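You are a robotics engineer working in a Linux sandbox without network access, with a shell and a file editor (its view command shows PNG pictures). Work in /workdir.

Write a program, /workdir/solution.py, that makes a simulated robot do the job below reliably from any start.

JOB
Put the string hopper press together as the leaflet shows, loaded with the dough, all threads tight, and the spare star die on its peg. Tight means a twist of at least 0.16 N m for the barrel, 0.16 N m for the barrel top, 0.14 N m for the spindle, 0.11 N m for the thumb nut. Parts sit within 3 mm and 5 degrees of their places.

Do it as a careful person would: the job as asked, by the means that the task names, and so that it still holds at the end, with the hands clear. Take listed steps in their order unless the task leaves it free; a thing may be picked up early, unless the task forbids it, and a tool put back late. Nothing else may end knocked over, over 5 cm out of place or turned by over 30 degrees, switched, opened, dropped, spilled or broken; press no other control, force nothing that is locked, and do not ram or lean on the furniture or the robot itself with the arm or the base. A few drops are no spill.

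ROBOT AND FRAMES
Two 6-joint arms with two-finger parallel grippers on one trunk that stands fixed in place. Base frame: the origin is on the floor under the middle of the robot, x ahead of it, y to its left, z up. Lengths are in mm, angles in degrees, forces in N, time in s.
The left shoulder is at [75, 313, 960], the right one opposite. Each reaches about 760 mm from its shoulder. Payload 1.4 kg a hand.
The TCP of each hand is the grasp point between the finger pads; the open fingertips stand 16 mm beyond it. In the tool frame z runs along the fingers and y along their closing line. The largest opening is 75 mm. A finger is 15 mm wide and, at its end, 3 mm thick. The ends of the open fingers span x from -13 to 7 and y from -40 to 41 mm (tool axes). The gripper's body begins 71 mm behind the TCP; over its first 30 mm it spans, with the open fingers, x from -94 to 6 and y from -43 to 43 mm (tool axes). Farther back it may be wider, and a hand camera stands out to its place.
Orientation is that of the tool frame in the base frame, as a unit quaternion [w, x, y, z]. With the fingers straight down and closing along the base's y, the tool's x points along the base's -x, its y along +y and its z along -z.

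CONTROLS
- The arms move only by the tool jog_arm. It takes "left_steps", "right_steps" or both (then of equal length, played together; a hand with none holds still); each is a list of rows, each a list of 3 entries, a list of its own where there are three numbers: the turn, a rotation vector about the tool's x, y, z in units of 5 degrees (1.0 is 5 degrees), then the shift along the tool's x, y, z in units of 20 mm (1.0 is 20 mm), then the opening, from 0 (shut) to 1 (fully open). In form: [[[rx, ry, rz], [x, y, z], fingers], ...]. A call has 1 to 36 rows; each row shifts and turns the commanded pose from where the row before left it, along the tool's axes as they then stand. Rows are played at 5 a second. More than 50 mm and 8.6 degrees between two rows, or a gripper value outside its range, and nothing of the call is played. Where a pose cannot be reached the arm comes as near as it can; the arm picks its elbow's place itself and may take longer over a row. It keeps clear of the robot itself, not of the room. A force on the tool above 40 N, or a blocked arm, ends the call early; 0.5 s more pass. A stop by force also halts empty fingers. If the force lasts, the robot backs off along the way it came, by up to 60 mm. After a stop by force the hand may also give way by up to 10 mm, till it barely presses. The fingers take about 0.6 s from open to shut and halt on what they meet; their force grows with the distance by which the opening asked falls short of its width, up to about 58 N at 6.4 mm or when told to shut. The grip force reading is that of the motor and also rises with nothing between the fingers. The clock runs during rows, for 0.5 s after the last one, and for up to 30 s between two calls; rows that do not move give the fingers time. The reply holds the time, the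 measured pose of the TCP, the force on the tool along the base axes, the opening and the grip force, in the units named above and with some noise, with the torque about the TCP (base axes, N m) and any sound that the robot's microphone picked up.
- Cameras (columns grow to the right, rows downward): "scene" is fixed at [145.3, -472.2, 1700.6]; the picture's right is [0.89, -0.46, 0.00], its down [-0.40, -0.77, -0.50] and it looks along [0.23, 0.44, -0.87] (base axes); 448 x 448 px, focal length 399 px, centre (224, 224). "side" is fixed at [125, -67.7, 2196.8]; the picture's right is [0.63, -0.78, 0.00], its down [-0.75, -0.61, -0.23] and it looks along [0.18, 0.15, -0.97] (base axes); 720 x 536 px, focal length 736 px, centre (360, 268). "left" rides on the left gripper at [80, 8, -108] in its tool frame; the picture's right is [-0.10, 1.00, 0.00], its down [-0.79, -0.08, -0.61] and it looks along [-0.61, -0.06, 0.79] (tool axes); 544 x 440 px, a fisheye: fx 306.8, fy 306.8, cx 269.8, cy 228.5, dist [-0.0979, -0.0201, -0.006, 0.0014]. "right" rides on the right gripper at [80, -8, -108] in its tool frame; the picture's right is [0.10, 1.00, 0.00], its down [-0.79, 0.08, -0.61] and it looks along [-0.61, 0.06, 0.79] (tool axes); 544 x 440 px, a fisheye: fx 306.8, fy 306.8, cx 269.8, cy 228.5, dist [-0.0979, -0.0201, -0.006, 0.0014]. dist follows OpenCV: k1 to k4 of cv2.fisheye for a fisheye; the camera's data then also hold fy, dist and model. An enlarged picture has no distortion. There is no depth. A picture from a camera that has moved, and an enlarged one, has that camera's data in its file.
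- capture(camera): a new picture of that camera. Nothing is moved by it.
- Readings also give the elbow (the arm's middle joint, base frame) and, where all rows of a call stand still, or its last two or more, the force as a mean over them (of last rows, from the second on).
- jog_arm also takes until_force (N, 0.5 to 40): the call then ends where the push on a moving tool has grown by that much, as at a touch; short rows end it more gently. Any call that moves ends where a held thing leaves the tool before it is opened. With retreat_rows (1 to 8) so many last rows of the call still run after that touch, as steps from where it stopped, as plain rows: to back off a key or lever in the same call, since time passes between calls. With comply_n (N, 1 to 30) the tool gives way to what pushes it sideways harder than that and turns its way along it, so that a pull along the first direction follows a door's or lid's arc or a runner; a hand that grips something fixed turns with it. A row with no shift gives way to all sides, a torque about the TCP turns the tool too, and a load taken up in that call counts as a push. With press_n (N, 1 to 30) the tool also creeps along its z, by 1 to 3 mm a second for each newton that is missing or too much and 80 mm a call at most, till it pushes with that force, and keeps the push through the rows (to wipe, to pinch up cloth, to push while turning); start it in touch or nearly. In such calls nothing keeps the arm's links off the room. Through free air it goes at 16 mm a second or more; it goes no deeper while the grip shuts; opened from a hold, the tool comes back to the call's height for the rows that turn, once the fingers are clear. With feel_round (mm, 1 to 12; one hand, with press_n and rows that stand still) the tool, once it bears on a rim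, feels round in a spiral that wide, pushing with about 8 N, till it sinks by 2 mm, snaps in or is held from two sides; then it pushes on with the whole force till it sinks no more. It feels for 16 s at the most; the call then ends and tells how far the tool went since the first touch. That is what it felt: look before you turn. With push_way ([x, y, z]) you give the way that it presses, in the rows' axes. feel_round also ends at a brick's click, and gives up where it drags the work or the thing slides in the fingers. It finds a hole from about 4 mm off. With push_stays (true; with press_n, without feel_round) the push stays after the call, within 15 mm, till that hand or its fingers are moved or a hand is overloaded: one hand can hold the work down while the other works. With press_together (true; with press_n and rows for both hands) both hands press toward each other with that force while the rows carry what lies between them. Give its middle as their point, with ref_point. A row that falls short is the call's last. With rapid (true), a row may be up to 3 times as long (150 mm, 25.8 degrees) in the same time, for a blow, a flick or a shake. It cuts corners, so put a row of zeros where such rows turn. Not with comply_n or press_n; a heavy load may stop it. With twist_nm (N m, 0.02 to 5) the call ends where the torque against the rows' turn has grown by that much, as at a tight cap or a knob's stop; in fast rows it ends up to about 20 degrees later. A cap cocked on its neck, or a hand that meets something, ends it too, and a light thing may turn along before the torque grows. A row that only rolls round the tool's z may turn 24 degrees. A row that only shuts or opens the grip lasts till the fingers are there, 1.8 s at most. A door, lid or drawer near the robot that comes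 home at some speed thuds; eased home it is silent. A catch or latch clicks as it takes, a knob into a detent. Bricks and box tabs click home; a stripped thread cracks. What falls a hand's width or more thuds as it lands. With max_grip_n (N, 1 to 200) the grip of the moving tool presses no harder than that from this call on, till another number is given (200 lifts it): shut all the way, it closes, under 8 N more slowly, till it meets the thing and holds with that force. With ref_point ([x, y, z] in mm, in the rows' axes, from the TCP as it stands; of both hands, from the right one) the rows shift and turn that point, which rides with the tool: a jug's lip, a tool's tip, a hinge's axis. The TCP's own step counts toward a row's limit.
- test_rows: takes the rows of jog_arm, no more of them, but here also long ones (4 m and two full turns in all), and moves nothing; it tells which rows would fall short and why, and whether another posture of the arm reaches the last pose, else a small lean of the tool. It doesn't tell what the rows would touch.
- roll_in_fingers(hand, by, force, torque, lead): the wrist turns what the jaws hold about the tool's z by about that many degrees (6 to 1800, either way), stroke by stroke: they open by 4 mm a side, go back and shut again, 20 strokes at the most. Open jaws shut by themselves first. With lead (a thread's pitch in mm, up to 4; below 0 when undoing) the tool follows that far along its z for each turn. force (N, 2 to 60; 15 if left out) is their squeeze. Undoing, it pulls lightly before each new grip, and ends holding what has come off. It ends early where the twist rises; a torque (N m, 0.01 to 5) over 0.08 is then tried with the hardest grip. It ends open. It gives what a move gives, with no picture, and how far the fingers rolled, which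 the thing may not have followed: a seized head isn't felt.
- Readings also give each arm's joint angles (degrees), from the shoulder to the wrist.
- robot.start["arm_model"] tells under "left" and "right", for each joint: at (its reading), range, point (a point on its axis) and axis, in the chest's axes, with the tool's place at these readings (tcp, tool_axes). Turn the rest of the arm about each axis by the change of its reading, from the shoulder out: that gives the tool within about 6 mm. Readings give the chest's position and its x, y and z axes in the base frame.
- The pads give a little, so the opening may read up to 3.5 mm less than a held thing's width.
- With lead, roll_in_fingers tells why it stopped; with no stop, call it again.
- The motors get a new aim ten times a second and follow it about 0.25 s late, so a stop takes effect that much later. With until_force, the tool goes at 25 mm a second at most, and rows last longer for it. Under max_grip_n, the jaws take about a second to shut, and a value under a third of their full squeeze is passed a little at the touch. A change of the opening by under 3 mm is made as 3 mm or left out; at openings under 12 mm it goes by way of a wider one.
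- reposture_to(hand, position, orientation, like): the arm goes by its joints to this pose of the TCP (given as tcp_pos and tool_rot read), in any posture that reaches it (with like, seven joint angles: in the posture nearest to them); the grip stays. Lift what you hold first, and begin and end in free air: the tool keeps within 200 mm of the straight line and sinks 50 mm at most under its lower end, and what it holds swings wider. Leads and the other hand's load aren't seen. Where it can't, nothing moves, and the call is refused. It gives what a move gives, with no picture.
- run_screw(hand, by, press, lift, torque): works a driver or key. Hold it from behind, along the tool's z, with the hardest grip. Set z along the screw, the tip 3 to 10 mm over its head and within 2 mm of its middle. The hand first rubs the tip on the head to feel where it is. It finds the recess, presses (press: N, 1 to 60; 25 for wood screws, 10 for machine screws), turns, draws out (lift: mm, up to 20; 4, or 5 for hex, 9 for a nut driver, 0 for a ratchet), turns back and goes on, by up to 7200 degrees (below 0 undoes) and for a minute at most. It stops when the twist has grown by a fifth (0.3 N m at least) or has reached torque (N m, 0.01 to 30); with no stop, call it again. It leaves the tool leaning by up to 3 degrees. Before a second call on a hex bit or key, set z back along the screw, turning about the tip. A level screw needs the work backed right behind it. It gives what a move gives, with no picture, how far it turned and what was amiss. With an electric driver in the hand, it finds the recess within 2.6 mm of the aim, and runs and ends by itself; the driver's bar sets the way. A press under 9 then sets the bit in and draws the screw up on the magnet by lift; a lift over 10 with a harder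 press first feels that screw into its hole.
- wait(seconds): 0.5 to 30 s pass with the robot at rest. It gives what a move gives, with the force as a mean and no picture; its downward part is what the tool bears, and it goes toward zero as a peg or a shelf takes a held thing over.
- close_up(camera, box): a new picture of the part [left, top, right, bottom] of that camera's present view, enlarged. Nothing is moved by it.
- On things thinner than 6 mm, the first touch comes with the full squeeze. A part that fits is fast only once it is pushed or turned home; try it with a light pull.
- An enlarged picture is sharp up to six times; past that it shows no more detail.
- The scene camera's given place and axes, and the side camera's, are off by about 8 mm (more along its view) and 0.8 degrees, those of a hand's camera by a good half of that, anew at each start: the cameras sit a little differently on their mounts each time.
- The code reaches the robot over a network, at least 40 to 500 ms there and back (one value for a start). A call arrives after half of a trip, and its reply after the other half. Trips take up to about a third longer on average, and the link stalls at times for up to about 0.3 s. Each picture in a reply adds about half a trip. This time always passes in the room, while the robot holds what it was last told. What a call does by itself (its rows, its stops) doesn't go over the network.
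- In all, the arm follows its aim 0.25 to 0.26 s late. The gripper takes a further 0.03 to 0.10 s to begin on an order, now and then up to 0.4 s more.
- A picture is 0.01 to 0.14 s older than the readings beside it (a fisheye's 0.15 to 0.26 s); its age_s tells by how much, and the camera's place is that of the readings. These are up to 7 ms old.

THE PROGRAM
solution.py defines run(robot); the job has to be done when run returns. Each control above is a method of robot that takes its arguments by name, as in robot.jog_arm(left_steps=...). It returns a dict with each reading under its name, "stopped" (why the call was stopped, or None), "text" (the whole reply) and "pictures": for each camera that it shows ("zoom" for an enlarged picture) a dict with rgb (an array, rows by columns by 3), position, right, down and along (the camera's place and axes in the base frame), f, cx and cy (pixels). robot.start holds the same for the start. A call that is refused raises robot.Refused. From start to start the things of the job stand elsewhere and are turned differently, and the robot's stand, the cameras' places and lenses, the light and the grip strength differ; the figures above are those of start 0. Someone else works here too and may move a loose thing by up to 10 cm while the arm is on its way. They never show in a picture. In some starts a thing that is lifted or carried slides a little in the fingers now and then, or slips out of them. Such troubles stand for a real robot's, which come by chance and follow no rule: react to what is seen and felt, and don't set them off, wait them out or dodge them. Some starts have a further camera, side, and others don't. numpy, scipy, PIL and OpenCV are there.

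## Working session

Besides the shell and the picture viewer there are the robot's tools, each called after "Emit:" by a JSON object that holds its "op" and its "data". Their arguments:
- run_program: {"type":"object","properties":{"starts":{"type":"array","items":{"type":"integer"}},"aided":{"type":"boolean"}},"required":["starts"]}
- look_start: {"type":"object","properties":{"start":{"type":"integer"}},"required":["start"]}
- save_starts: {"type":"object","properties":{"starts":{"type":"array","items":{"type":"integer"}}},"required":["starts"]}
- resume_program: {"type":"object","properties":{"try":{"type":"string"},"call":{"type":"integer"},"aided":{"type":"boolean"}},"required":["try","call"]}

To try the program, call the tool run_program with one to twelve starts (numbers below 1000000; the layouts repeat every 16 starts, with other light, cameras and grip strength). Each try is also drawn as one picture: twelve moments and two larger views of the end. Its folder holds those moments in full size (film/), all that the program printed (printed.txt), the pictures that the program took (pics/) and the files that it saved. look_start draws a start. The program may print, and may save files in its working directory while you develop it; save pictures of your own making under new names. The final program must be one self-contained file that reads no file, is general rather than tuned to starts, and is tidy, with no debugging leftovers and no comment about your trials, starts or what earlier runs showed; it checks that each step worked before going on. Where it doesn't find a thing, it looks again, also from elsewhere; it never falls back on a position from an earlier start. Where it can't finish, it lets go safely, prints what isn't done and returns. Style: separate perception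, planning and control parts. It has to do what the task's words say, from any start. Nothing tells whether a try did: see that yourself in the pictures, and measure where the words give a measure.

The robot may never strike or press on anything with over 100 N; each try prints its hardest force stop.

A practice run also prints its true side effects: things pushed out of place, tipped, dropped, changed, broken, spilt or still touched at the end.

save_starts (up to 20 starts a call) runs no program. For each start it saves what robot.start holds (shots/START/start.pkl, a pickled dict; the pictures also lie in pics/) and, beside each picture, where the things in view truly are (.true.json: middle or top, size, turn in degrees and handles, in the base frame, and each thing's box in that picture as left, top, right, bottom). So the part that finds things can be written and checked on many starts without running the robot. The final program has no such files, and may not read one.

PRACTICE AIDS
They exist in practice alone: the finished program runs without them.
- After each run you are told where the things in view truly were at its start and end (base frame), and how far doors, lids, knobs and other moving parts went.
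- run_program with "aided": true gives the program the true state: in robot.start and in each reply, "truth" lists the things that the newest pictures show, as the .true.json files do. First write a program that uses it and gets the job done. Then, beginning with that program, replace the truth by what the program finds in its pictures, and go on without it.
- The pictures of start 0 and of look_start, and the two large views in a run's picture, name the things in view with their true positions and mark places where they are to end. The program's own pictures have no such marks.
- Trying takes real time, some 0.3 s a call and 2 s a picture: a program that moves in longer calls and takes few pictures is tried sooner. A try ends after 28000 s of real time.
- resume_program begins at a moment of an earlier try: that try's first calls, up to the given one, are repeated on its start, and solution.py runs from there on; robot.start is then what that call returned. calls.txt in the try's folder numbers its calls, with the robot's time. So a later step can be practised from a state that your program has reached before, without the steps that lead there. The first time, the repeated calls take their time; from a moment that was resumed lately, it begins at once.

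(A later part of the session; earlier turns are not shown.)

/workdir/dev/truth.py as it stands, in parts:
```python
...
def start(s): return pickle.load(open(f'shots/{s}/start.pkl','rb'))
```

```bash
cd /workdir; grep -l -i "max_grip\|squeeze" dev/x*.py | xargs grep -l -i dough | xargs ls -lt | head; for f in $(grep -l -i "max_grip" dev/x*.py | xargs grep -l -i dough | xargs ls -t | head -5); do echo "== $f"; cat $f | cut -c1-260; done
```

```text
total 40
drwxr-xr-x 147 agent agent 4096 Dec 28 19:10 runs
-rw-r--r--   1 agent agent  188 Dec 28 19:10 solution.py
drwxr-xr-x   2 agent agent 4096 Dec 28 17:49 __pycache__
drwxr-xr-x   3 agent agent 4096 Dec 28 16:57 dev
drwxr-xr-x   2 agent agent 4096 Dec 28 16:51 src
drwxr-xr-x  18 agent agent 4096 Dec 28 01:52 shots
drwxr-xr-x   2 agent agent 4096 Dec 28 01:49 pics
drwxr-xr-x   3 agent agent 4096 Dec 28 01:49 start0
== runs
== solution.py
def run(robot):
    s=robot.start
    print([ (k,s[k]) for k in s if 'gap' in k or 'grip' in k])
    r=robot.wait(seconds=1)
    print([ (k,r[k]) for k in r if 'gap' in k or 'grip' in k])
== NOTES.md
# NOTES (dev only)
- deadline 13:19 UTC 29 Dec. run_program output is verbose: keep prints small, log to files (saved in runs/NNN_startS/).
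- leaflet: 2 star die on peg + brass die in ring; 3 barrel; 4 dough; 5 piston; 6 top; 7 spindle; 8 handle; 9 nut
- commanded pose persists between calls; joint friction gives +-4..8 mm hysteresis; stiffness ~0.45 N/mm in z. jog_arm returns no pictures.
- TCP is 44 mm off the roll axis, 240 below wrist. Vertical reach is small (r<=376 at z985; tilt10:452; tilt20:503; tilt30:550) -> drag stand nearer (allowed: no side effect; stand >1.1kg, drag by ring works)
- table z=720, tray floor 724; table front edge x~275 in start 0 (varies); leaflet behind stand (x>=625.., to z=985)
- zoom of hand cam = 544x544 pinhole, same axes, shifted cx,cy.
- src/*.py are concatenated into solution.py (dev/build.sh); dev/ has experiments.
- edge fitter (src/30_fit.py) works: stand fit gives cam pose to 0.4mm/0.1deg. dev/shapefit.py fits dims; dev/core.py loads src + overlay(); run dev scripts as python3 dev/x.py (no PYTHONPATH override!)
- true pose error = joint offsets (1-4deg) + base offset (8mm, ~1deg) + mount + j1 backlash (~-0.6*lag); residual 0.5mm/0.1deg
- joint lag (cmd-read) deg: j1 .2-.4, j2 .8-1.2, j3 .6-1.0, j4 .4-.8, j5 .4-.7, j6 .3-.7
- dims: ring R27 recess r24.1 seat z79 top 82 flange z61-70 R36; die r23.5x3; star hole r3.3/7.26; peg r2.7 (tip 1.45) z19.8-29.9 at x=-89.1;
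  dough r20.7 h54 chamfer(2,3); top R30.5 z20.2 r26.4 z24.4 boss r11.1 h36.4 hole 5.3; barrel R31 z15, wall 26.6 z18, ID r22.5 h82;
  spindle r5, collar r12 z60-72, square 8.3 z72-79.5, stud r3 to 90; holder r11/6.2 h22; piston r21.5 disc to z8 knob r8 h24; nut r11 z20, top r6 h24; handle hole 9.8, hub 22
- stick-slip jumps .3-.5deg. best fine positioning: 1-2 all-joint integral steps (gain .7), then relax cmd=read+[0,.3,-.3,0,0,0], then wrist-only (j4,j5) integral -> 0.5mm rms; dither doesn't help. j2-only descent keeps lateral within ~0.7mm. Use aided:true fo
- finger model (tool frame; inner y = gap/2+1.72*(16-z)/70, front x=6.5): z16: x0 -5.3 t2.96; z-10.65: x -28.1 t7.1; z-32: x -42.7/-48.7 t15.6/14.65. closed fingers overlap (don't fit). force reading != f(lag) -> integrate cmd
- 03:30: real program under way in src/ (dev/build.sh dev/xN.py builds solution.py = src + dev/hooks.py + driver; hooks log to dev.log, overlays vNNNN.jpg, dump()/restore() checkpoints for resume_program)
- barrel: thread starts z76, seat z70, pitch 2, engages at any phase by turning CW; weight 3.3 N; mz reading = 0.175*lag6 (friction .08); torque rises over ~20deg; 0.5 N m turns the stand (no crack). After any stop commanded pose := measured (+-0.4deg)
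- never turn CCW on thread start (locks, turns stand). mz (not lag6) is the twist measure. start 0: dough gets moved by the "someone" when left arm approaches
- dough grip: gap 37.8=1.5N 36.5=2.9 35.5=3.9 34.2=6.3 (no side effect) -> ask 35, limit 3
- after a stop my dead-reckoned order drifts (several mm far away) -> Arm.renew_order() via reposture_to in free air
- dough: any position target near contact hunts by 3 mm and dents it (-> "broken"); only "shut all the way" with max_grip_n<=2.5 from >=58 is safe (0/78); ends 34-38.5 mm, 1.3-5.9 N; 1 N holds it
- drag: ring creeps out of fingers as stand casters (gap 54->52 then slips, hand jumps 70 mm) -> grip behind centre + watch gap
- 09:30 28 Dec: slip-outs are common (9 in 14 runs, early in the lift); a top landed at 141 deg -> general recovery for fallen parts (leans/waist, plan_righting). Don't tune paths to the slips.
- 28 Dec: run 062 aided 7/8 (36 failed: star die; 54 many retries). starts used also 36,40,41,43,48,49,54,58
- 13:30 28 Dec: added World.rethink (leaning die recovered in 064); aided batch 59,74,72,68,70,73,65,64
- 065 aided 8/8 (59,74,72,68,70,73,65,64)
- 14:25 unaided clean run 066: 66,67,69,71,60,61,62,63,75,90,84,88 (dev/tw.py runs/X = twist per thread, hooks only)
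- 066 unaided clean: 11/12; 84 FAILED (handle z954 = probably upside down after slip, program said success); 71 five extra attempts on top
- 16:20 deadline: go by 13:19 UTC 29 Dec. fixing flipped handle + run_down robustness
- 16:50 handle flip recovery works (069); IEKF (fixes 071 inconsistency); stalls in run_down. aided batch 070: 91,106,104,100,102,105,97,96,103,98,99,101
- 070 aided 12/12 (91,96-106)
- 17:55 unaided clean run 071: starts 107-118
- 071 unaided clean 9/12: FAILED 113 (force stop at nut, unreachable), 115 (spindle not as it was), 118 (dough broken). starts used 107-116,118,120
== __pycache__
== devcat: runs: Is a directory
cat: __pycache__: Is a directory
cat: dev: Is a directory
```

```bash
cd /workdir; for d in $(ls -d runs/0[2-5]*); do f=$d/solution.py; [ -f $f ] || continue; n=$(awk '/^@guarded/{p=1} p' $f | grep -c -i "DOUGH"); [ "$n" -gt 0 ] && echo "$d $(wc -c < $d/printed.txt)"; done | tr '\n' ';'; ls dev | tr '\n' ' '
```

```text
runs/023_start0 353;runs/024_start0 130;runs/025_start0 130;runs/027_start0 160;runs/028_start0 108;runs/029_start0 732;runs/056_start35 741;runs/057_start35 167;runs/058_start35 452;runs/059_start35 304;build.sh core.py e1.py e2.py e3.py e4.py e5.py e6.py e7.py ed.py full.py holds.py hooks.py k1.pkl k1.py k2.py k3.py k4.py k5.py kin0.py leaf.png leaf.py lib0.py lint.py looks.py m.png m2.png m_scene.png m_side.png meas.py mont.py old q.py res.sh s1.py s3.py s4.py s5.py s6.py s7.py s8.py slips.sh t.py t1.py t10.py t11.py t12.py t13.py t14.py t15.py t16.py t2.py t20.py t21.py t22.py t23.py t24.py t25.py t26.py t27.py t28.py t29.py t3.py t30.py t31.py t32.py t33.py t34.py t35.py t36.py t37.py t38.py t39.py t4.py t40.py t41.py t42.py t43.py t5.py t6.py t7.py t8.py t9.py truth.py tw.py w.sh x1.py x2.py x3.py x4.py x5.py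 x50.py x51.py x52.py x6.py x60.py x61.py x62.py x63.py x68.py x7.py x8.py x9.py 
```

```bash
cd /workdir; for d in runs/02[3-9]_start0 runs/03[0-4]*; do [ -f $d/solution.py ] || continue; echo "=== $d"; awk '/^@guarded/{p=1} p' $d/solution.py | cut -c1-330 | head -24; cat $d/printed.txt | cut -c1-700 | head -12; done | head -220
```

```text
=== runs/023_start0
@guarded
def run(robot):
    job=restore(robot,'/workdir/runs/019_start0/dies.pkl');w=job.world
    for k in (BARREL,DOUGH,PISTON,TOP): step(job,k)
barrel entered [ 0.43  1.12 -3.4 ]
TRUE barrel off [-1.    0.56] z [ 80. 163.] yaw 126.0 tilt 1
CHECKPOINT barrel_in 161 real 54s
[0.16 0.19 0.23 0.24 0.24 0.31 0.32 0.33]
TRUE barrel off [-0.03 -0.69] z [ 70. 152.] yaw 157.0 tilt 0
CHECKPOINT barrel 200 real 233s
run:1838 run:1857 step:1848 take:1649 <run_path>.Trouble: the dough is not where it was
=== runs/024_start0
@guarded
def run(robot):
    job=restore(robot,'/workdir/runs/023_start0/barrel.pkl');w=job.world
    for k in (DOUGH,PISTON,TOP): step(job,k)
the dough is not where it was
[]
run:1849 run:1871 step:1861 take:1673 <run_path>.Trouble: the fingers did not close on the dough
=== runs/025_start0
@guarded
def run(robot):
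    job=restore(robot,'/workdir/runs/023_start0/barrel.pkl');w=job.world
    for k in (DOUGH,PISTON,TOP): step(job,k)
the dough is not where it was
[]
run:1849 run:1871 step:1861 take:1673 <run_path>.Trouble: the fingers did not close on the dough
=== runs/026_start0
43 {'max_grip_n': 200} 42.7 0.1 []
39.5 {'max_grip_n': 200} 37.8 1.5 []
36 {'max_grip_n': 200} 35.5 3.9 []
50 {} 49.5 0.1 []
0 {'max_grip_n': 2} 38.0 1.6 []
50 {} 50.0 0.1 []
0 {'max_grip_n': 3} 36.5 2.9 []
50 {} 49.7 0.0 []
0 {'max_grip_n': 4} 34.2 6.3 []
0 {'max_grip_n': 6} 34.2 6.3 []
0 {'max_grip_n': 10} 34.2 6.1 []
60 {} 60.1 0.1 []
=== runs/027_start0
@guarded
def run(robot):
    job=restore(robot,'/workdir/runs/023_start0/barrel.pkl');w=job.world
    for k in (DOUGH,PISTON,TOP): step(job,k)
the dough is not where it was
[]
run:1858 run:1880 step:1871 enter:1729 line_up:1713 see_press:1554 <run_path>.Trouble: the dough is not to be seen in the hand
=== runs/028_start0
@guarded
def run(robot):
    job=restore(robot,'/workdir/runs/023_start0/barrel.pkl');w=job.world
    for k in (DOUGH,PISTON,TOP): step(job,k)
run:1870 run:1906 step:1894 take:1680 see_part:1656 look:1365 place:1886 record:1882 KeyError: 'foot_top_z'
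=== runs/029_start0
@guarded
def run(robot):
    job=restore(robot,'/workdir/runs/023_start0/barrel.pkl');w=job.world
    for k in (DOUGH,PISTON,TOP): step(job,k)
the dough is not where it was
[]
dough entered [-3.13  1.08 -6.79]
TRUE dough off [-2.03  0.31] z [143. 198.] yaw 30.0 tilt 1
CHECKPOINT dough_in 220 real 33s
TRUE dough off [-0.02 -2.13] z [ 82. 136.] yaw 34.0 tilt 0
CHECKPOINT dough 224 real 50s
piston entered [-0.37 -0.69 -8.09]
TRUE piston off [ 0.98 -0.13] z [141. 166.] yaw 116.0 tilt 2
CHECKPOINT piston_in 252 real 86s
TRUE piston off [ 0.98 -1.13] z [136. 160.] yaw 115.0 tilt 0
CHECKPOINT piston 256 real 91s
=== runs/030_start0
@guarded
def run(robot):
    job=restore(robot,'/workdir/runs/029_start0/top.pkl');w=job.world;w.fitted[TOP]=pose(TOP.seat)
    k=SPINDLE;a=job.arms['right'];job.park(job.arms['left'])
    yaw=job.take(a,k)
    job.bring(a,yaw);rel(job,k);dump(job,'sp_over');job.enter(a,yaw);say(k.name,'entered',a.load().position-job.mouth(k));rel(job,k)
    dump(job,'sp_in')
    for i in range(3):
        a.sink(3);job.see_press(a,around(job.mouth(k),50),slide=0);say(job.over_mouth(a));rel(job,k)
    dump(job,'sp_in2')
run:1870 run:1895 take:1673 plan_grasp:1225 <run_path>.Trouble: the spindle cannot be reached
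=== runs/031_start0
@guarded
def run(robot):
    job=restore(robot,'/workdir/runs/029_start0/top.pkl');w=job.world;w.fitted[TOP]=pose(TOP.seat)
    k=SPINDLE;a=job.arms['right'];job.park(job.arms['left'])
    say(plan_grasp(w,a,k),outward(a,w.stand[:3,3]));yaw=job.take(a,k)
    job.bring(a,yaw);rel(job,k);dump(job,'sp_over');job.enter(a,yaw);say(k.name,'entered',a.load().position-job.mouth(k));rel(job,k)
    dump(job,'sp_in')
    for i in range(3):
        a.sink(3);job.see_press(a,around(job.mouth(k),50),slide=0);say(job.over_mouth(a));rel(job,k)
    dump(job,'sp_in2')
(20, np.float64(11.78811236180835), np.float64(99.198995034872)) 49.19901651377315
run:1876 run:1901 take:1693 <run_path>.Trouble: the spindle is not where it was
=== runs/032_start0
@guarded
def run(robot):
    job=restore(robot,'/workdir/runs/029_start0/top.pkl');w=job.world;w.fitted[TOP]=pose(TOP.seat)
    k=SPINDLE;a=job.arms['right'];a.adrift=job.arms['left'].adrift=True;job.park(job.arms['left'])
    say(plan_grasp(w,a,k),outward(a,w.stand[:3,3]));yaw=job.take(a,k)
    job.bring(a,yaw);rel(job,k);dump(job,'sp_over');job.enter(a,yaw);say(k.name,'entered',a.load().position-job.mouth(k));rel(job,k)
    dump(job,'sp_in')
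    for i in range(3):
        a.sink(3);job.see_press(a,around(job.mouth(k),50),slide=0);say(job.over_mouth(a));rel(job,k)
    dump(job,'sp_in2')
(20, np.float64(11.78811236180835), np.float64(99.198995034872)) 49.19901651377315
TRUE spindle off [ 0.98 -3.13] z [194. 285.] yaw -178.0 tilt 2
CHECKPOINT sp_over 342 real 19s
run:1891 run:1917 enter:1762 line_up:1742 slide:1562 straight_path:1122 <run_path>.Trouble: a pose is out of reach
=== runs/033_start0
@guarded
def run(robot):
    job=restore(robot,'/workdir/runs/032_start0/sp_over.pkl');w=job.world
    k=SPINDLE;a=job.arms['right'];yaw=99.2
    job.see_press(a,around(job.mouth(k),50));rel(job,k);say(job.over_mouth(a))
    job.enter(a,yaw);say(k.name,'entered',a.load().position-job.mouth(k));rel(job,k)
    dump(job,'sp_in')
    job.screw_in(a)
    dump(job,'sp_tight')
    job.let_go(a);v=job.see_press(a,around(apply(w.stand,UP*220),50),k);say(w.fix_height(v,k),w.fitted[k][2,3]);rel(job,k)
    dump(job,'spindle')
TRUE spindle off [ 0.98 -3.13] z [194. 285.] yaw -178.0 tilt 2
16.030443585755393
spindle entered [-0.73  2.72 -4.91]
TRUE spindle off [ 0.98 -0.13] z [174. 264.] yaw -178.0 tilt 0
CHECKPOINT sp_in 363 real 36s
CHECKPOINT sp_tight 433 real 268s
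True 161.47200220080754
TRUE spindle off [-0.02 -0.13] z [162. 252.] yaw -176.0 tilt 0
CHECKPOINT spindle 436 real 272s
=== runs/034_start0
@guarded
def run(robot):
    job=restore(robot,'/workdir/runs/033_start0/sp_tight.pkl');w=job.world
    k=SPINDLE;a=job.arms['right'];a.held=None
    a.set_gap(46);job.read_square(a);say('square',wrap(yaw_of(w.stand@w.fitted[SPINDLE]),90),true(k));job.slide(a,shifted(a.tool,UP*35))
    dump(job,'spindle')
    k=HANDLE;say(plan_grasp(w,a,k));yaw=job.take(a,k);job.bring(a,yaw);rel(job,k);say(job.level(a));dump(job,'h_over')
    job.put_in(a,yaw);rel(job,k);say(job.level(a))
    w.fitted[k]=pose(k.seat,UP*(yaw_of(a.load().pose)-yaw_of(w.stand)));job.let_go(a);job.see_press(a,around(job.over_seat(k,220),70),k);rel(job,k)
    dump(job,'handle')
    k=NUT;say(plan_grasp(w,a,k));yaw=job.take(a,k);job.bring(a,yaw);rel(job,k);say(job.level(a));dump(job,'n_over')
    job.put_in(a,yaw);rel(job,k);say(job.level(a));dump(job,'n_in')
square 5.5975200439590935 ([371.0, 53.0, 927.0], [882.0, 972.0], 6.0, 0)
CHECKPOINT spindle 438 real 246s
(25, np.float64(98.20602973285891), np.float64(5.5975200439590935))
TRUE cross handle off [ 0.98 -3.13] z [273. 288.] yaw 3.0 tilt 0
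268.4764075683255
CHECKPOINT h_over 474 real 302s
TRUE cross handle off [-0.02 -0.13] z [236. 256.] yaw 4.0 tilt 3
234.34576864390442
TRUE cross handle off [ 0.98 -1.13] z [234. 249.] yaw 4.0 tilt 0
CHECKPOINT handle 491 real 326s
(20, np.float64(13.480238924364775), np.float64(79.18950857237387))
TRUE thumb nut off [ 4.98 -4.13] z [272. 296.] yaw 160.0 tilt 0
```

```bash
cd /workdir; grep -l "max_grip_n" runs/0[3-6]*/solution.py | while read f; do d=$(dirname $f); if tail -40 $f | grep -q "max_grip_n\|set_gap(.*,"; then echo "=== $d"; tail -22 $f | grep -v "^ *$" | cut -c1-260 | tail -16; cut -c1-900 $d/printed.txt | head -30; fi; done | head -230
```

```text
=== runs/034_start0
        log('WATCH',name,kind.name,'est z %.1f'%s.world.fitted[kind][2,3],'true',t and (t[1][0]-720,t[2],t[3]),'stand',true(STAND))
        return r
    setattr(Job,name,g)
watch('grip_anew');watch('tighten')
@guarded
def run(robot):
    job=restore(robot,'/workdir/runs/033_start0/sp_tight.pkl');w=job.world
    k=SPINDLE;a=job.arms['right'];a.held=None
    a.set_gap(46);job.read_square(a);say('square',wrap(yaw_of(w.stand@w.fitted[SPINDLE]),90),true(k));job.slide(a,shifted(a.tool,UP*35))
    dump(job,'spindle')
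    k=HANDLE;say(plan_grasp(w,a,k));yaw=job.take(a,k);job.bring(a,yaw);rel(job,k);say(job.level(a));dump(job,'h_over')
    job.put_in(a,yaw);rel(job,k);say(job.level(a))
    w.fitted[k]=pose(k.seat,UP*(yaw_of(a.load().pose)-yaw_of(w.stand)));job.let_go(a);job.see_press(a,around(job.over_seat(k,220),70),k);rel(job,k)
    dump(job,'handle')
    k=NUT;say(plan_grasp(w,a,k));yaw=job.take(a,k);job.bring(a,yaw);rel(job,k);say(job.level(a));dump(job,'n_over')
    job.put_in(a,yaw);rel(job,k);say(job.level(a));dump(job,'n_in')
square 5.5975200439590935 ([371.0, 53.0, 927.0], [882.0, 972.0], 6.0, 0)
CHECKPOINT spindle 438 real 246s
(25, np.float64(98.20602973285891), np.float64(5.5975200439590935))
TRUE cross handle off [ 0.98 -3.13] z [273. 288.] yaw 3.0 tilt 0
268.4764075683255
CHECKPOINT h_over 474 real 302s
TRUE cross handle off [-0.02 -0.13] z [236. 256.] yaw 4.0 tilt 3
234.34576864390442
TRUE cross handle off [ 0.98 -1.13] z [234. 249.] yaw 4.0 tilt 0
CHECKPOINT handle 491 real 326s
(20, np.float64(13.480238924364775), np.float64(79.18950857237387))
TRUE thumb nut off [ 4.98 -4.13] z [272. 296.] yaw 160.0 tilt 0
271.6913841232358
CHECKPOINT n_over 501 real 348s
TRUE thumb nut off [ 0.98 -0.13] z [248. 272.] yaw 160.0 tilt 0
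247.8851544144186
CHECKPOINT n_in 507 real 358s
=== runs/040_start10
def run(robot):
    def row(g): return [[0,0,0],[0,0,0],g/75]
    def go(rows,**k):
        r=robot.jog_arm(left_steps=[row(g) for g in rows],**k)
        print(rows[-1],k,r['clock'],r['left_finger_gap'],r['left_grip_force'],r['stopped'])
    go([34.9]*3,max_grip_n=3)
    for i in range(3): go([34.9]*2)
    go([60]*3)
34.9 {'max_grip_n': 3} 450.9 35.8 3.3 None
34.9 {} 451.8 35.8 4.1 None
34.9 {} 452.8 35.8 3.6 None
34.9 {} 453.8 35.8 4.1 None
60 {} 455.1 59.8 0.1 None
=== runs/041_start10
def run(robot):
    def row(g): return [[0,0,0],[0,0,0],g/75]
    def go(rows,**k):
        r=robot.jog_arm(left_steps=[row(g) for g in rows],**k)
        return '%.1f:%.1f/%.1f%s'%(r['clock'],r['left_finger_gap'],r['left_grip_force'],'!' if r['stopped'] else '')
    for i in range(10):
        print(go([34.9]*3,max_grip_n=3),go([34.9]*2),go([63.4]*3))
450.9:35.8/4.3 451.8:35.8/3.9 453.2:63.8/0.0
456.0:37.4/1.8 456.9:37.4/2.3 458.3:63.6/0.1
461.1:35.5/3.5 462.1:35.5/4.3 463.4:63.6/0.0
466.2:35.5/3.9 467.2:35.5/4.1 468.6:63.6/0.1
471.3:35.5/3.7 472.3:35.5/4.1 473.7:63.6/0.1
476.4:35.5/3.7 477.4:35.5/3.9 478.8:63.6/0.1
481.6:35.5/3.6 482.5:35.5/4.4 483.9:63.6/0.1
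486.7:36.2/2.7 487.6:36.2/3.1 489.0:63.4/0.1
491.8:35.3/4.4 492.8:35.3/4.4 494.1:63.4/0.0
496.9:36.2/3.3 497.9:36.2/3.7 499.2:63.1/0.0
=== runs/042_start10
def run(robot):
    def row(g): return [[0,0,0],[0,0,0],g/75]
    def go(rows,**k):
        r=robot.jog_arm(left_steps=[row(g) for g in rows],**k)
        return '%.1f:%.1f/%.1f%s'%(r['clock'],r['left_finger_gap'],r['left_grip_force'],'!' if r['stopped'] else '')
    for g in (38,37,36.5,36,35.5,35,34.5,34,33.5,33,32.5,32,36):
        print(g,go([43]*2,max_grip_n=12),go([g]*3),go([g]*2),go([g]*2))
    go([60]*2)
38 450.6:42.5/0.2 452.2:37.7/1.9! 453.1:37.7/1.9 454.1:37.7/2.3
37 455.1:42.7/0.1 456.5:36.0/3.7! 457.5:36.0/3.3 458.5:36.0/3.8
36.5 459.7:43.0/0.0 461.6:36.0/3.7! 462.6:36.0/3.7 463.6:36.0/3.4
36 464.8:43.0/0.0 466.2:36.0/3.4! 467.2:36.0/3.7 468.2:36.0/3.7
35.5 469.4:43.0/0.0 470.7:36.0/3.7 471.7:36.0/3.3 472.7:36.0/3.4
35 473.8:43.0/0.0 475.4:34.6/0.1! 476.4:34.8/1.9 477.4:34.8/1.8
34.5 478.5:42.7/0.1 479.9:34.3/2.2! 480.9:34.3/1.7 481.8:34.3/1.8
34 482.8:43.4/0.1 484.3:33.1/2.3! 485.3:33.4/2.9 486.3:33.4/3.3
33.5 487.4:43.2/0.1 489.0:32.9/3.7! 490.0:32.9/3.6 491.0:32.9/3.7
33 492.1:43.0/0.1 493.9:32.6/3.7! 494.9:32.6/3.6 495.8:32.6/3.9
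32.5 496.8:42.7/0.2 498.4:32.6/3.2 499.3:32.6/3.5 500.3:32.6/3.8
32 501.5:42.7/0.1 503.4:32.6/3.4 504.4:32.6/3.8 505.4:32.6/3.5
36 506.6:42.7/0.1 507.9:34.3/1.6 508.9:34.3/2.1 509.9:34.3/2.1
=== runs/043_start10
def run(robot):
    def row(g,z=0,y=0): return [[0,0,0],[0,y/20,z/20],g/75]
    def go(rows,**k):
        r=robot.jog_arm(left_steps=rows,**k)
        return '%.1f/%.1f%s'%(r['left_finger_gap'],r['left_grip_force'],'!' if r['stopped'] else '')
    def z():
        r=robot.capture(camera='left')
        t=[t for t in r['truth'] if t['name']=='dough roll'][0]
        return '%.1f,%d'%(r['pictures']['left']['position'][2]-t['centre'][2],t['tilt'])
    for g,f in ((37.6,2.5),(37,2.5),(37,3),(36.4,2.5),(36.4,3)):
        out=[g,f,go([row(44)]*2,max_grip_n=f),go([row(g)]*3),go([row(g,-5)]*5+[row(g)]),z()]
        for i in range(3): out+=[go([row(g,0,s) for s in (8,8,0,-8,-8,-8,-8,0,8,8)]*3),z()]
        out+=[go([row(g,5)]*5+[row(g)]*2),go([row(56)]*2)]
        print(*out)
37.6 2.5 44.9/0.2 39.4/3.9! 37.9/0.1! 110.3,0 37.9/1.0 110.4,0 37.9/0.3 110.4,0 37.9/1.0 110.3,0 37.9/0.4 55.9/0.0
37 2.5 43.0/0.1 36.2/1.3 36.2/0.6 101.4,0 36.2/1.2 102.2,1 36.2/1.3 102.7,1 36.2/0.7 102.0,1 36.2/1.2 56.2/0.0
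37 3 44.4/0.1 37.2/0.5 37.4/1.3 102.8,1 36.7/0.4 104.3,0 36.7/0.3 104.9,0 36.7/0.2 105.7,0 36.7/0.7 55.7/0.0
36.4 2.5 42.7/0.1 33.6/4.1! 36.7/0.7 114.3,0 36.2/1.2 116.0,0 36.2/0.6 116.4,0 36.2/0.7 116.7,0 36.2/0.7 56.2/0.0
36.4 3 43.2/0.1 36.2/0.4 36.2/0.6 111.0,6 36.2/0.2 115.8,3 36.2/0.4 117.5,1 36.2/0.0 117.6,0 36.2/0.0 56.2/0.0
=== runs/044_start10
def run(robot):
    def row(g): return [[0,0,0],[0,0,0],g/75]
    def go(rows,**k):
        r=robot.jog_arm(left_steps=[row(g) for g in rows],**k)
        return '%.1f:%.1f/%.1f%s'%(r['clock']%100,r['left_finger_gap'],r['left_grip_force'],'!' if r['stopped'] else '')
    for i in range(18):
        f=(1.5,2,2.5)[i//6]
        print(f,go([0]*3,max_grip_n=f),go([0]*2),go([55+i%6*1.7]*3))
1.5 51.4:35.0/5.2 52.4:35.0/4.9 53.7:55.2/0.0
1.5 55.7:36.5/2.9 56.7:36.7/2.4 58.0:56.6/0.1
1.5 60.4:37.9/1.7 61.4:37.9/1.8 62.8:58.1/0.0
1.5 65.6:34.8/4.4 66.6:34.8/5.2 68.0:59.8/0.0
1.5 71.1:34.8/5.1 72.1:34.8/5.7 73.4:61.7/0.1
1.5 76.0:36.5/3.5 77.0:36.5/3.2 78.3:63.4/0.0
2 81.6:34.3/5.7 82.6:34.3/5.9 83.9:55.4/0.1
2 86.1:36.0/2.9 87.1:36.0/3.2 88.5:57.1/0.1
2 91.4:35.0/4.6 92.4:35.3/4.5 93.7:58.3/0.1
2 96.1:36.0/3.4 97.1:36.0/3.5 98.4:60.0/0.0
2 1.0:38.4/1.3 2.0:38.4/1.4 3.4:62.4/0.1
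2 5.9:37.9/1.9 6.9:37.9/1.5 8.7:63.8/0.0
2.5 11.3:37.7/1.9 12.2:37.7/1.6 13.6:54.7/0.0
2.5 15.8:35.5/4.1 16.8:35.5/4.0 18.1:56.6/0.0
2.5 20.5:35.5/3.7 21.5:35.5/3.7 22.8:58.6/0.0
2.5 25.6:36.2/3.2 26.5:36.2/2.8 27.9:60.2/0.0
2.5 30.5:36.0/3.6 31.5:36.0/3.9 32.8:62.2/0.0
2.5 35.6:37.7/2.0 36.6:37.7/2.4 37.9:63.6/0.0
=== runs/045_start10
def run(robot):
    def row(g): return [[0,0,0],[0,0,0],g/75]
    def go(rows,**k):
        r=robot.jog_arm(left_steps=[row(g) for g in rows],**k)
        return '%.1f/%.1f%s'%(r['left_finger_gap'],r['left_grip_force'],'!' if r['stopped'] else '')
    go([60]*2,max_grip_n=200)
    for g in (37.5,37,36.5,36,35.5,35):
        for s in (43.5,47,63):
            print(g,s,*[go([s]*2)+' '+go([g]*3)+' |' for i in range(3)])
    go([60]*2)
37.5 43.5 43.9/0.0 37.0/2.1! | 43.9/0.1 37.0/3.0! | 43.9/0.1 37.0/2.4! |
37.5 47 47.0/0.2 37.4/2.3! | 47.5/0.2 37.9/1.6 | 46.8/0.1 37.0/2.9! |
37.5 63 62.9/0.0 36.5/2.4! | 62.6/0.0 37.0/2.5! | 62.9/0.0 37.9/0.1! |
37 43.5 43.9/0.0 37.4/0.0! | 43.4/0.1 35.3/1.5 | 43.2/0.0 38.2/0.5 |
37 47 47.3/0.0 38.2/0.8 | 47.3/0.0 38.2/0.3 | 47.3/0.0 35.3/1.5 |
37 63 63.1/0.1 35.3/2.1 | 63.4/0.0 38.2/0.7 | 63.1/0.1 35.3/1.7 |
36.5 43.5 43.2/0.1 36.5/0.8! | 43.4/0.1 36.5/0.9! | 43.7/0.0 35.0/1.9 |
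36.5 47 47.0/0.2 35.0/2.5 | 47.0/0.0 36.2/0.9! | 47.3/0.0 36.5/0.8! |
36.5 63 63.6/0.1 36.5/0.7! | 62.6/0.0 35.3/2.3! | 63.1/0.1 36.5/1.4! |
36 43.5 43.4/0.1 35.0/2.3! | 43.2/0.0 35.0/1.5! | 43.0/0.0 35.0/2.0! |
36 47 47.0/0.0 34.8/1.9! | 46.8/0.1 36.0/1.4! | 47.0/0.0 35.0/2.3! |
36 63 62.9/0.2 35.0/2.0! | 62.9/0.0 34.8/1.9! | 62.9/0.2 36.0/1.6! |
35.5 43.5 43.2/0.1 35.5/1.7! | 43.4/0.1 35.8/1.4 | 43.7/0.1 34.8/2.0! |
35.5 47 46.8/0.0 34.8/2.9! | 46.8/0.0 34.6/3.0! | 46.6/0.0 34.6/2.6! |
35.5 63 62.6/0.1 34.8/2.3! | 62.6/0.0 34.8/1.9! | 62.9/0.0 34.6/2.6! |
35 43.5 43.4/0.0 35.0/2.3! | 43.9/0.0 35.3/2.4 | 43.2/0.1 34.1/3.6! |
35 47 46.8/0.1 35.3/2.1 | 47.3/0.0 34.6/0.3! | 46.6/0.2 34.8/0.3! |
35 63 62.9/0.0 34.8/0.6! | 62.9/0.0 35.0/0.1! | 63.1/0.0 33.4/2.8! |
=== runs/046_start10
def run(robot):
    def row(g): return [[0,0,0],[0,0,0],g/75]
    def go(rows,**k):
        r=robot.jog_arm(left_steps=[row(g) for g in rows],**k)
        return '%.1f/%.1f%s'%(r['left_finger_gap'],r['left_grip_force'],'!' if r['stopped'] else '')
    for f in (3,200):
        go([60]*2,max_grip_n=f)
        for g in (37.4,37,36.6,36.2):
            print(f,g,*[' '.join([go([g+k*3.2]*2) for k in (3,2,1,0)][1:])+' |' for i in range(4)])
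    go([60]*2)
3 37.4 43.9/0.0 40.8/0.5 37.4/1.2! | 43.4/0.1 39.6/0.0 36.7/1.2 | 42.7/0.1 39.6/0.0 36.0/1.6 | 44.2/0.0 40.1/0.0 36.5/1.6 |
3 37 43.4/0.1 39.4/0.0 35.8/2.3 | 42.7/0.1 38.9/0.5 36.2/9.3 | 42.7/0.1 38.6/0.0 37.9/0.1 | 43.9/0.1 40.8/0.1 37.0/0.2! |
3 36.6 43.0/0.2 38.9/0.1 35.3/1.4 | 42.2/0.1 39.1/0.1 36.5/0.5 | 42.5/0.1 38.4/0.0 35.3/2.3 | 42.0/0.2 39.1/0.1 36.2/1.5! |
3 36.2 43.2/0.1 40.3/0.0 34.8/1.8 | 43.0/0.1 39.8/0.0 36.0/1.2! | 42.0/0.1 38.2/0.1 35.5/1.1 | 42.5/0.0 39.4/0.2 36.5/0.7 |
200 37.4 43.4/0.0 40.6/0.1 37.4/0.7 | 43.4/0.0 40.6/0.1 37.7/0.3 | 43.7/0.0 40.6/0.1 37.7/0.5 | 43.7/0.0 40.8/0.1 37.7/0.2 |
200 37 43.7/0.0 39.6/0.1 36.7/0.5 | 43.7/0.0 39.8/0.1 37.0/0.6 | 43.0/0.0 39.8/0.1 37.0/0.6 | 43.0/0.2 40.1/0.1 37.2/0.4 |
200 36.6 43.2/0.0 40.1/0.1 34.8/1.7 | 43.0/0.0 39.8/0.1 34.8/1.9! | 43.0/0.0 39.8/0.0 34.8/2.0 | 42.7/0.0 39.8/0.0 34.8/1.6! |
200 36.2 43.0/0.1 39.8/0.0 36.0/1.2! | 43.0/0.1 38.9/0.1 36.2/1.1! | 42.2/0.1 39.1/0.0 36.5/1.1 | 42.5/0.1 39.4/0.1 34.8/1.9! |
=== runs/047_start10
import random
def run(robot):
    def row(g): return [[0,0,0],[0,0,0],g/75]
    def go(rows,**k):
        r=robot.jog_arm(left_steps=[row(g) for g in rows],**k)
        return '%.1f/%.1f%s'%(r['left_finger_gap'],r['left_grip_force'],'!' if r['stopped'] else '')
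    for f,lo in ((1,58),(1,46),(2.5,58),(2.5,46),(3.5,58)):
        out=[]
        for i in range(12):
            go([lo+random.random()*4]*2);out.append(go([0]*3,max_grip_n=f))
        print(f,lo,*out)
    go([60]*2)
1 58 39.1/1.4 39.1/1.2 39.4/1.3 37.0/2.5 38.9/1.0 38.4/1.6 39.6/0.7 36.2/3.1 38.4/1.2 38.6/1.4 38.2/1.5 36.5/2.0
1 46 34.6/13.7 38.9/0.8 39.1/0.7 39.1/0.6 36.7/1.7 38.9/1.4 39.1/0.6 38.4/1.4 37.9/1.5 35.8/3.5 38.9/1.2 34.1/11.6
2.5 58 35.5/3.8 34.3/5.4 37.9/1.3 35.8/2.9 36.5/3.3 37.9/1.9 33.8/5.9 35.8/3.4 33.8/5.7 37.4/2.0 35.5/3.9 36.0/3.0
2.5 46 34.3/5.1 36.0/3.1 37.4/2.3 36.2/3.0 37.9/1.4 33.1/13.6 32.9/5.5 34.6/2.9 34.6/3.6 32.6/10.5 36.5/2.2 35.5/2.5
3.5 58 33.6/4.2 33.8/3.8 34.6/2.6 33.6/4.1 34.6/2.7 34.6/2.9 32.4/13.3 32.4/17.1 33.4/4.2 32.9/6.0 33.1/5.4 33.8/4.0
```

```bash
cd /workdir; cat > solution.py <<'E'
def run(robot):
    def row(g): return [[0,0,0],[0,0,0],g/75]
    def go(rows,**k):
        t=T[0];r=robot.jog_arm(left_steps=[row(g) for g in rows],**k);T[0]=r['clock']
        if r['stopped']: S.add(r['stopped'][:90])
        return '%.1f/%.1f(%.1f)%s'%(r['left_finger_gap'],r['left_grip_force'],T[0]-t,'!' if r['stopped'] else '')
    T=[robot.start['clock']];S=set()
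    print(robot.start['left_finger_gap'])
    out=[]
    for i in range(40):
        out.append(go([0]*3,max_grip_n=1.8));go([63.4]*3)
    print(*out);print(S)
E
```

```text
(no output)
```

Emit:
{"op": "resume_program", "data": {"try": "071_start118", "call": 307, "aided": true}}

```text
start 118: the program ran to its end; ended at 679 s after 80 calls; force stops 0; side effects: none; picture: runs/073_start118/film.png
truly, at the start (base frame, mm): press stand middle [500.0, 110.0, 761.0], turned 93.0 degrees; brass die middle [412.0, 320.0, 735.0], turned -89.0 degrees; star die middle [411.0, 425.0, 735.0], turned -89.0 degrees; dough roll middle [561.0, 414.0, 751.0], turned -116.0 degrees; piston middle [393.0, -106.0, 736.0], turned -88.0 degrees; cross handle middle [469.0, -153.0, 731.0], turned -88.0 degrees; barrel middle [547.0, -101.0, 765.0], turned -88.0 degrees; barrel top middle [514.0, 323.0, 742.0], turned -18.0 degrees; spindle middle [550.0, -206.0, 769.0], turned -88.0 degrees; thumb nut middle [395.0, -211.0, 736.0], turned -88.0 degrees; parts tray middle [477.0, 381.0, 727.0], turned -89.0 degrees; parts tray middle [469.0, -163.0, 733.0], turned -88.0 degrees
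truly, at the end (base frame, mm): press stand middle [390.0, 70.0, 761.0], turned 105.0 degrees; brass die middle [384.0, 95.0, 800.0], turned -123.0 degrees; star die middle [406.0, 8.0, 741.0], turned -147.0 degrees; dough roll middle [561.0, 413.0, 751.0], turned -117.0 degrees; piston middle [393.0, -106.0, 736.0], turned -88.0 degrees; cross handle middle [469.0, -153.0, 731.0], turned -88.0 degrees; barrel middle [384.0, 94.0, 831.0], turned -13.0 degrees; barrel top middle [514.0, 323.0, 742.0], turned -18.0 degrees; spindle middle [550.0, -206.0, 769.0], turned -88.0 degrees; thumb nut middle [395.0, -211.0, 736.0], turned -88.0 degrees; parts tray middle [477.0, 381.0, 727.0], turned -89.0 degrees; yellow t-shirt middle [532.0, 700.0, 742.0], its own corners (two of the hem, then the upper outer ends) [[481.0, 676.0, 723.0], [536.0, 706.0, 722.0], [565.0, 638.0, 721.0], [488.0, 815.0, 721.0]], the middle of its top edge [578.0, 735.0, 722.0], 22% lying open; parts tray middle [469.0, -163.0, 733.0], turned -88.0 degrees
63.7
33.1/14.2(3.5) 35.3/3.3(2.8) 35.8/2.7(2.6) 35.5/3.3(2.9) 36.9/2.1(2.8) 33.7/5.2(3.3) 35.3/3.1(2.8) 36.7/2.4(3.1) 37.3/1.3(3.0) 34.9/3.5(2.8) 35.6/3.2(2.7) 37.1/1.9(3.0) 34.9/4.0(2.8) 35.5/2.4(2.9) 35.3/3.3(2.8) 36.7/2.2(2.7) 37.3/1.1(2.9) 35.8/3.1(2.8) 35.5/2.8(2.8) 35.3/3.8(2.8) 35.6/3.5(3.2) 35.5/3.0(2.9) 35.3/3.9(2.8) 32.4/13.0(3.3) 35.5/3.2(2.9) 35.1/3.4(2.9) 33.8/5.2(3.3) 33.7/5.2(3.3) 37.1/1.8(3.0) 34.9/3.6(2.9) 33.7/4.8(3.4) 35.5/3.5(2.8) 35.1/3.4(2.8) 34.9/3.8(2.9) 33.1/17.2(3.3) 33.8/5.1(3.3) 35.5/2.5(3.0) 37.1/1.5(2.9) 34.2/4.6(3.4) 35.8/2.4(3.0)
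set()
```

```bash
cd /workdir; cat > solution.py <<'E'
def run(robot):
    def row(g): return [[0,0,0],[0,0,0],g/75]
    def go(rows,**k):
        t=T[0];r=robot.jog_arm(left_steps=[row(g) for g in rows],**k);T[0]=r['clock']
        if r['stopped']: S.add(r['stopped'][:120])
        return '%.1f/%.1f(%.1f)%s'%(r['left_finger_gap'],r['left_grip_force'],T[0]-t,'!' if r['stopped'] else '')
    T=[robot.start['clock']];S=set()
    for g,s,f in ((38.5,44.8,200),(38,44.3,200),(38,41.2,200),(37.5,43.8,200),(37.5,43.8,12),(37,43.3,200),(37,40.2,200)):
        out=[]
        for i in range(8):
            go([50]*2,max_grip_n=f);go([s]*2)
            out.append(go([g]*3)+'>'+go([g]*3).split('(')[0])
        print(g,s,f,*out)
    go([63.4]*3);print(S)
E
```

```text
(no output)
```

Emit:
{"op": "resume_program", "data": {"try": "071_start118", "call": 307, "aided": true}}

```text
start 118: the program ran to its end; ended at 785 s after 225 calls; force stops 0; side effects: none; picture: runs/074_start118/film.png
truly, at the start (base frame, mm): press stand middle [500.0, 110.0, 761.0], turned 93.0 degrees; brass die middle [412.0, 320.0, 735.0], turned -89.0 degrees; star die middle [411.0, 425.0, 735.0], turned -89.0 degrees; dough roll middle [561.0, 414.0, 751.0], turned -116.0 degrees; piston middle [393.0, -106.0, 736.0], turned -88.0 degrees; cross handle middle [469.0, -153.0, 731.0], turned -88.0 degrees; barrel middle [547.0, -101.0, 765.0], turned -88.0 degrees; barrel top middle [514.0, 323.0, 742.0], turned -18.0 degrees; spindle middle [550.0, -206.0, 769.0], turned -88.0 degrees; thumb nut middle [395.0, -211.0, 736.0], turned -88.0 degrees; parts tray middle [477.0, 381.0, 727.0], turned -89.0 degrees; parts tray middle [469.0, -163.0, 733.0], turned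 -88.0 degrees
truly, at the end (base frame, mm): press stand middle [390.0, 70.0, 761.0], turned 105.0 degrees; brass die middle [384.0, 95.0, 800.0], turned -123.0 degrees; star die middle [406.0, 8.0, 741.0], turned -147.0 degrees; dough roll middle [560.0, 416.0, 751.0], turned -112.0 degrees; piston middle [393.0, -106.0, 736.0], turned -88.0 degrees; cross handle middle [469.0, -153.0, 731.0], turned -88.0 degrees; barrel middle [384.0, 94.0, 831.0], turned -13.0 degrees; barrel top middle [514.0, 323.0, 742.0], turned -18.0 degrees; spindle middle [550.0, -206.0, 769.0], turned -88.0 degrees; thumb nut middle [395.0, -211.0, 736.0], turned -88.0 degrees; parts tray middle [477.0, 381.0, 727.0], turned -89.0 degrees; yellow t-shirt middle [532.0, 700.0, 742.0], its own corners (two of the hem, then the upper outer ends) [[481.0, 676.0, 723.0], [536.0, 706.0, 722.0], [565.0, 638.0, 721.0], [488.0, 815.0, 721.0]], the middle of its top edge [578.0, 735.0, 722.0], 22% lying open; parts tray middle [469.0, -163.0, 733.0], turned -88.0 degrees
38.5 44.8 200 37.4/1.9(1.1)!>37.4/2.4 37.3/2.4(1.1)!>37.3/2.0 37.4/2.2(1.0)!>37.6/1.7 36.9/2.7(1.0)!>37.1/2.9 38.2/1.2(1.1)!>38.3/1.4 38.5/1.9(1.2)!>38.5/1.3 37.1/2.9(1.1)!>37.1/2.7 38.3/1.7(1.0)!>38.3/1.8
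38 44.3 200 36.7/3.2(1.0)!>36.7/2.7 38.0/2.2(1.0)!>38.0/1.8 36.5/2.7(1.0)!>36.5/2.8 38.0/1.5(1.2)!>38.0/1.9 36.5/2.9(0.8)!>36.5/3.2 38.0/1.7(1.2)!>38.0/1.1 36.7/2.8(0.9)!>36.7/3.1 38.0/1.7(1.2)!>38.0/2.2
38 41.2 200 36.5/3.1(0.9)!>36.5/3.2 38.0/2.2(1.1)!>38.0/1.7 36.5/3.1(1.4)>36.5/3.1 37.3/2.5(1.2)!>37.3/2.2 36.5/3.2(0.9)!>36.5/2.8 38.0/1.6(1.0)!>38.0/1.8 38.2/0.0(1.5)>38.3/0.4 39.2/0.0(1.7)>39.2/0.1
37.5 43.8 200 37.3/1.2(1.1)!>37.3/1.3 37.4/1.2(1.1)!>37.4/0.4 37.8/0.6(2.0)>37.6/0.8 37.6/0.5(1.6)>37.6/0.8 37.6/0.9(1.8)>37.6/1.0 37.6/0.6(1.6)>37.6/0.8 37.8/0.1(1.7)>37.6/0.5 38.7/0.1(1.9)>38.7/0.1
37.5 43.8 12 38.7/0.1(2.2)>38.7/0.0 38.5/0.1(1.9)>36.7/1.4 36.9/0.4(2.0)>36.9/1.1 37.3/0.9(1.9)>37.3/0.7 35.8/1.5(1.4)>35.8/1.5 35.6/1.7(1.2)>38.7/0.0 36.9/1.3(1.9)>36.9/1.0 38.9/0.1(1.5)>38.9/0.0
37 43.3 200 37.1/0.4(1.0)!>37.3/1.0 35.5/2.1(1.0)!>35.5/1.9 35.5/1.5(1.4)>35.5/1.2 35.3/2.3(1.6)>35.3/2.0 35.3/1.9(1.7)>35.3/2.2 35.5/1.9(1.4)>35.5/1.9 35.5/1.7(1.6)>35.5/1.8 35.5/1.6(1.0)!>35.5/1.5
37 40.2 200 35.5/1.3(1.2)>35.5/2.1 35.3/1.7(1.3)>35.3/2.1 35.5/2.0(1.2)>35.5/1.7 35.3/2.1(1.2)>35.3/1.6 35.5/2.2(1.2)>35.5/1.6 35.5/2.0(1.2)>35.5/2.0 35.5/2.1(1.3)>35.5/1.7 35.3/1.9(1.2)>35.3/2.5
{'stopped in row 1 (left hand): the held thing left the tool; the commanded pose is now the measured one', 'stopped in row 3 (left hand): the held thing left the tool; the commanded pose is now the measured one', 'stopped in row 2 (left hand): the held thing left the tool; the commanded pose is now the measured one'}
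```

```bash
cd /workdir; cat > solution.py <<'E'
def run(robot):
    def row(g,z=0): return [[0,0,0],[0,0,z/20],g/75]
    def go(rows,**k):
        r=robot.jog_arm(left_steps=[row(g) for g in rows],**k);T[0]=r['clock']
    def trace(g,n,**k):
        t=T[0];SG[0]*=-1;r=robot.jog_arm(left_steps=[row(g,0.6*SG[0])],**k);out=[]
        for i in range(n):
            out.append('%.1f:%.1f/%.0f%s'%(r['clock']-t,r['left_finger_gap'],r['left_grip_force'],'!' if r['stopped'] else ''))
            r=robot.close_up(camera='left',box=[0,0,40,40])
        return ' '.join(out)
    T=[robot.start['clock']];SG=[1]
    for f in (1.8,1.8,1,1):
        go([63.4]*2,max_grip_n=f);print('shut',f,trace(0,22))
    for f in (1.8,1.8,12,12):
        go([63.4]*2,max_grip_n=f);print('38 from 63',f,trace(38,20 if f<8 else 9))
    for f in (1.8,12,12,200,200):
        go([44.3]*2,max_grip_n=f);print('38 from 44',f,trace(38,8))
    go([63.4]*3)
E
```

```text
(no output)
```

Emit:
{"op": "resume_program", "data": {"try": "071_start118", "call": 307, "aided": true}}

```text
start 118: the program crashed; ended at 506 s after 3 calls; force stops 0; side effects: press dough broken; press dough is still touched; picture: runs/075_start118/film.png
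truly, at the start (base frame, mm): press stand middle [500.0, 110.0, 761.0], turned 93.0 degrees; brass die middle [412.0, 320.0, 735.0], turned -89.0 degrees; star die middle [411.0, 425.0, 735.0], turned -89.0 degrees; dough roll middle [561.0, 414.0, 751.0], turned -116.0 degrees; piston middle [393.0, -106.0, 736.0], turned -88.0 degrees; cross handle middle [469.0, -153.0, 731.0], turned -88.0 degrees; barrel middle [547.0, -101.0, 765.0], turned -88.0 degrees; barrel top middle [514.0, 323.0, 742.0], turned -18.0 degrees; spindle middle [550.0, -206.0, 769.0], turned -88.0 degrees; thumb nut middle [395.0, -211.0, 736.0], turned -88.0 degrees; parts tray middle [477.0, 381.0, 727.0], turned -89.0 degrees; parts tray middle [469.0, -163.0, 733.0], turned -88.0 degrees
truly, at the end (base frame, mm): press stand middle [390.0, 70.0, 761.0], turned 105.0 degrees; brass die middle [384.0, 95.0, 800.0], turned -123.0 degrees; star die middle [406.0, 8.0, 741.0], turned -147.0 degrees; dough roll middle [561.0, 413.0, 751.0], turned -115.0 degrees; piston middle [393.0, -106.0, 736.0], turned -88.0 degrees; cross handle middle [469.0, -153.0, 731.0], turned -88.0 degrees; barrel middle [384.0, 94.0, 831.0], turned -13.0 degrees; barrel top middle [514.0, 323.0, 742.0], turned -18.0 degrees; spindle middle [550.0, -206.0, 769.0], turned -88.0 degrees; thumb nut middle [395.0, -211.0, 736.0], turned -88.0 degrees; parts tray middle [477.0, 381.0, 727.0], turned -89.0 degrees; yellow t-shirt middle [532.0, 700.0, 742.0], its own corners (two of the hem, then the upper outer ends) [[481.0, 676.0, 723.0], [536.0, 706.0, 722.0], [565.0, 638.0, 721.0], [488.0, 815.0, 721.0]], the middle of its top edge [578.0, 735.0, 722.0], 22% lying open; parts tray middle [469.0, -163.0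, 733.0], turned -88.0 degrees
Traceback (most recent call last):
  File "solution.py", line 13, in run
    go([63.4]*2,max_grip_n=f);print('shut',f,trace(0,22))
                                             ~~~~~^^^^^^
  File "solution.py", line 8, in trace
    out.append('%.1f:%.1f/%.0f%s'%(r['clock']-t,r['left_finger_gap'],r['left_grip_force'],'!' if r['stopped'] else ''))
                                   ~^^^^^^^^^
KeyError: 'clock'
```

```bash
cd /workdir; cat > solution.py <<'E'
def run(robot):
    def row(g,z=0): return [[0,0,0],[0,0,z/20],g/75]
    def go(rows,**k):
        r=robot.jog_arm(left_steps=[row(g) for g in rows],**k);T[0]=r['clock']
    def trace(g,n,**k):
        t=T[0];SG[0]*=-1;r=robot.jog_arm(left_steps=[row(g,1.2*SG[0])],**k);out=[]
        for i in range(n):
            out.append('%.1f:%.1f/%.0f%s'%(r['clock']-t,r['left_finger_gap'],r['left_grip_force'],'!' if r['stopped'] else ''))
            r=robot.wait(seconds=0.5)
        return ' '.join(out)
    T=[robot.start['clock']];SG=[1]
    print(list(robot.capture(camera='left')))
    for f in (12,12,12,200,200,200,8,8,8):
        go([44.3]*2,max_grip_n=f);print('38 from 44',f,trace(38,4))
    for f in (1.8,1.8,1.8,12,12):
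        go([63.4]*2,max_grip_n=f);print('38 from 63',f,trace(38,6))
    for f in (1,1,1,1.8,1.8,1.8):
        go([63.4]*2,max_grip_n=f);print('shut',f,trace(0,7))
    go([63.4]*3)
E
```

```text
(no output)
```

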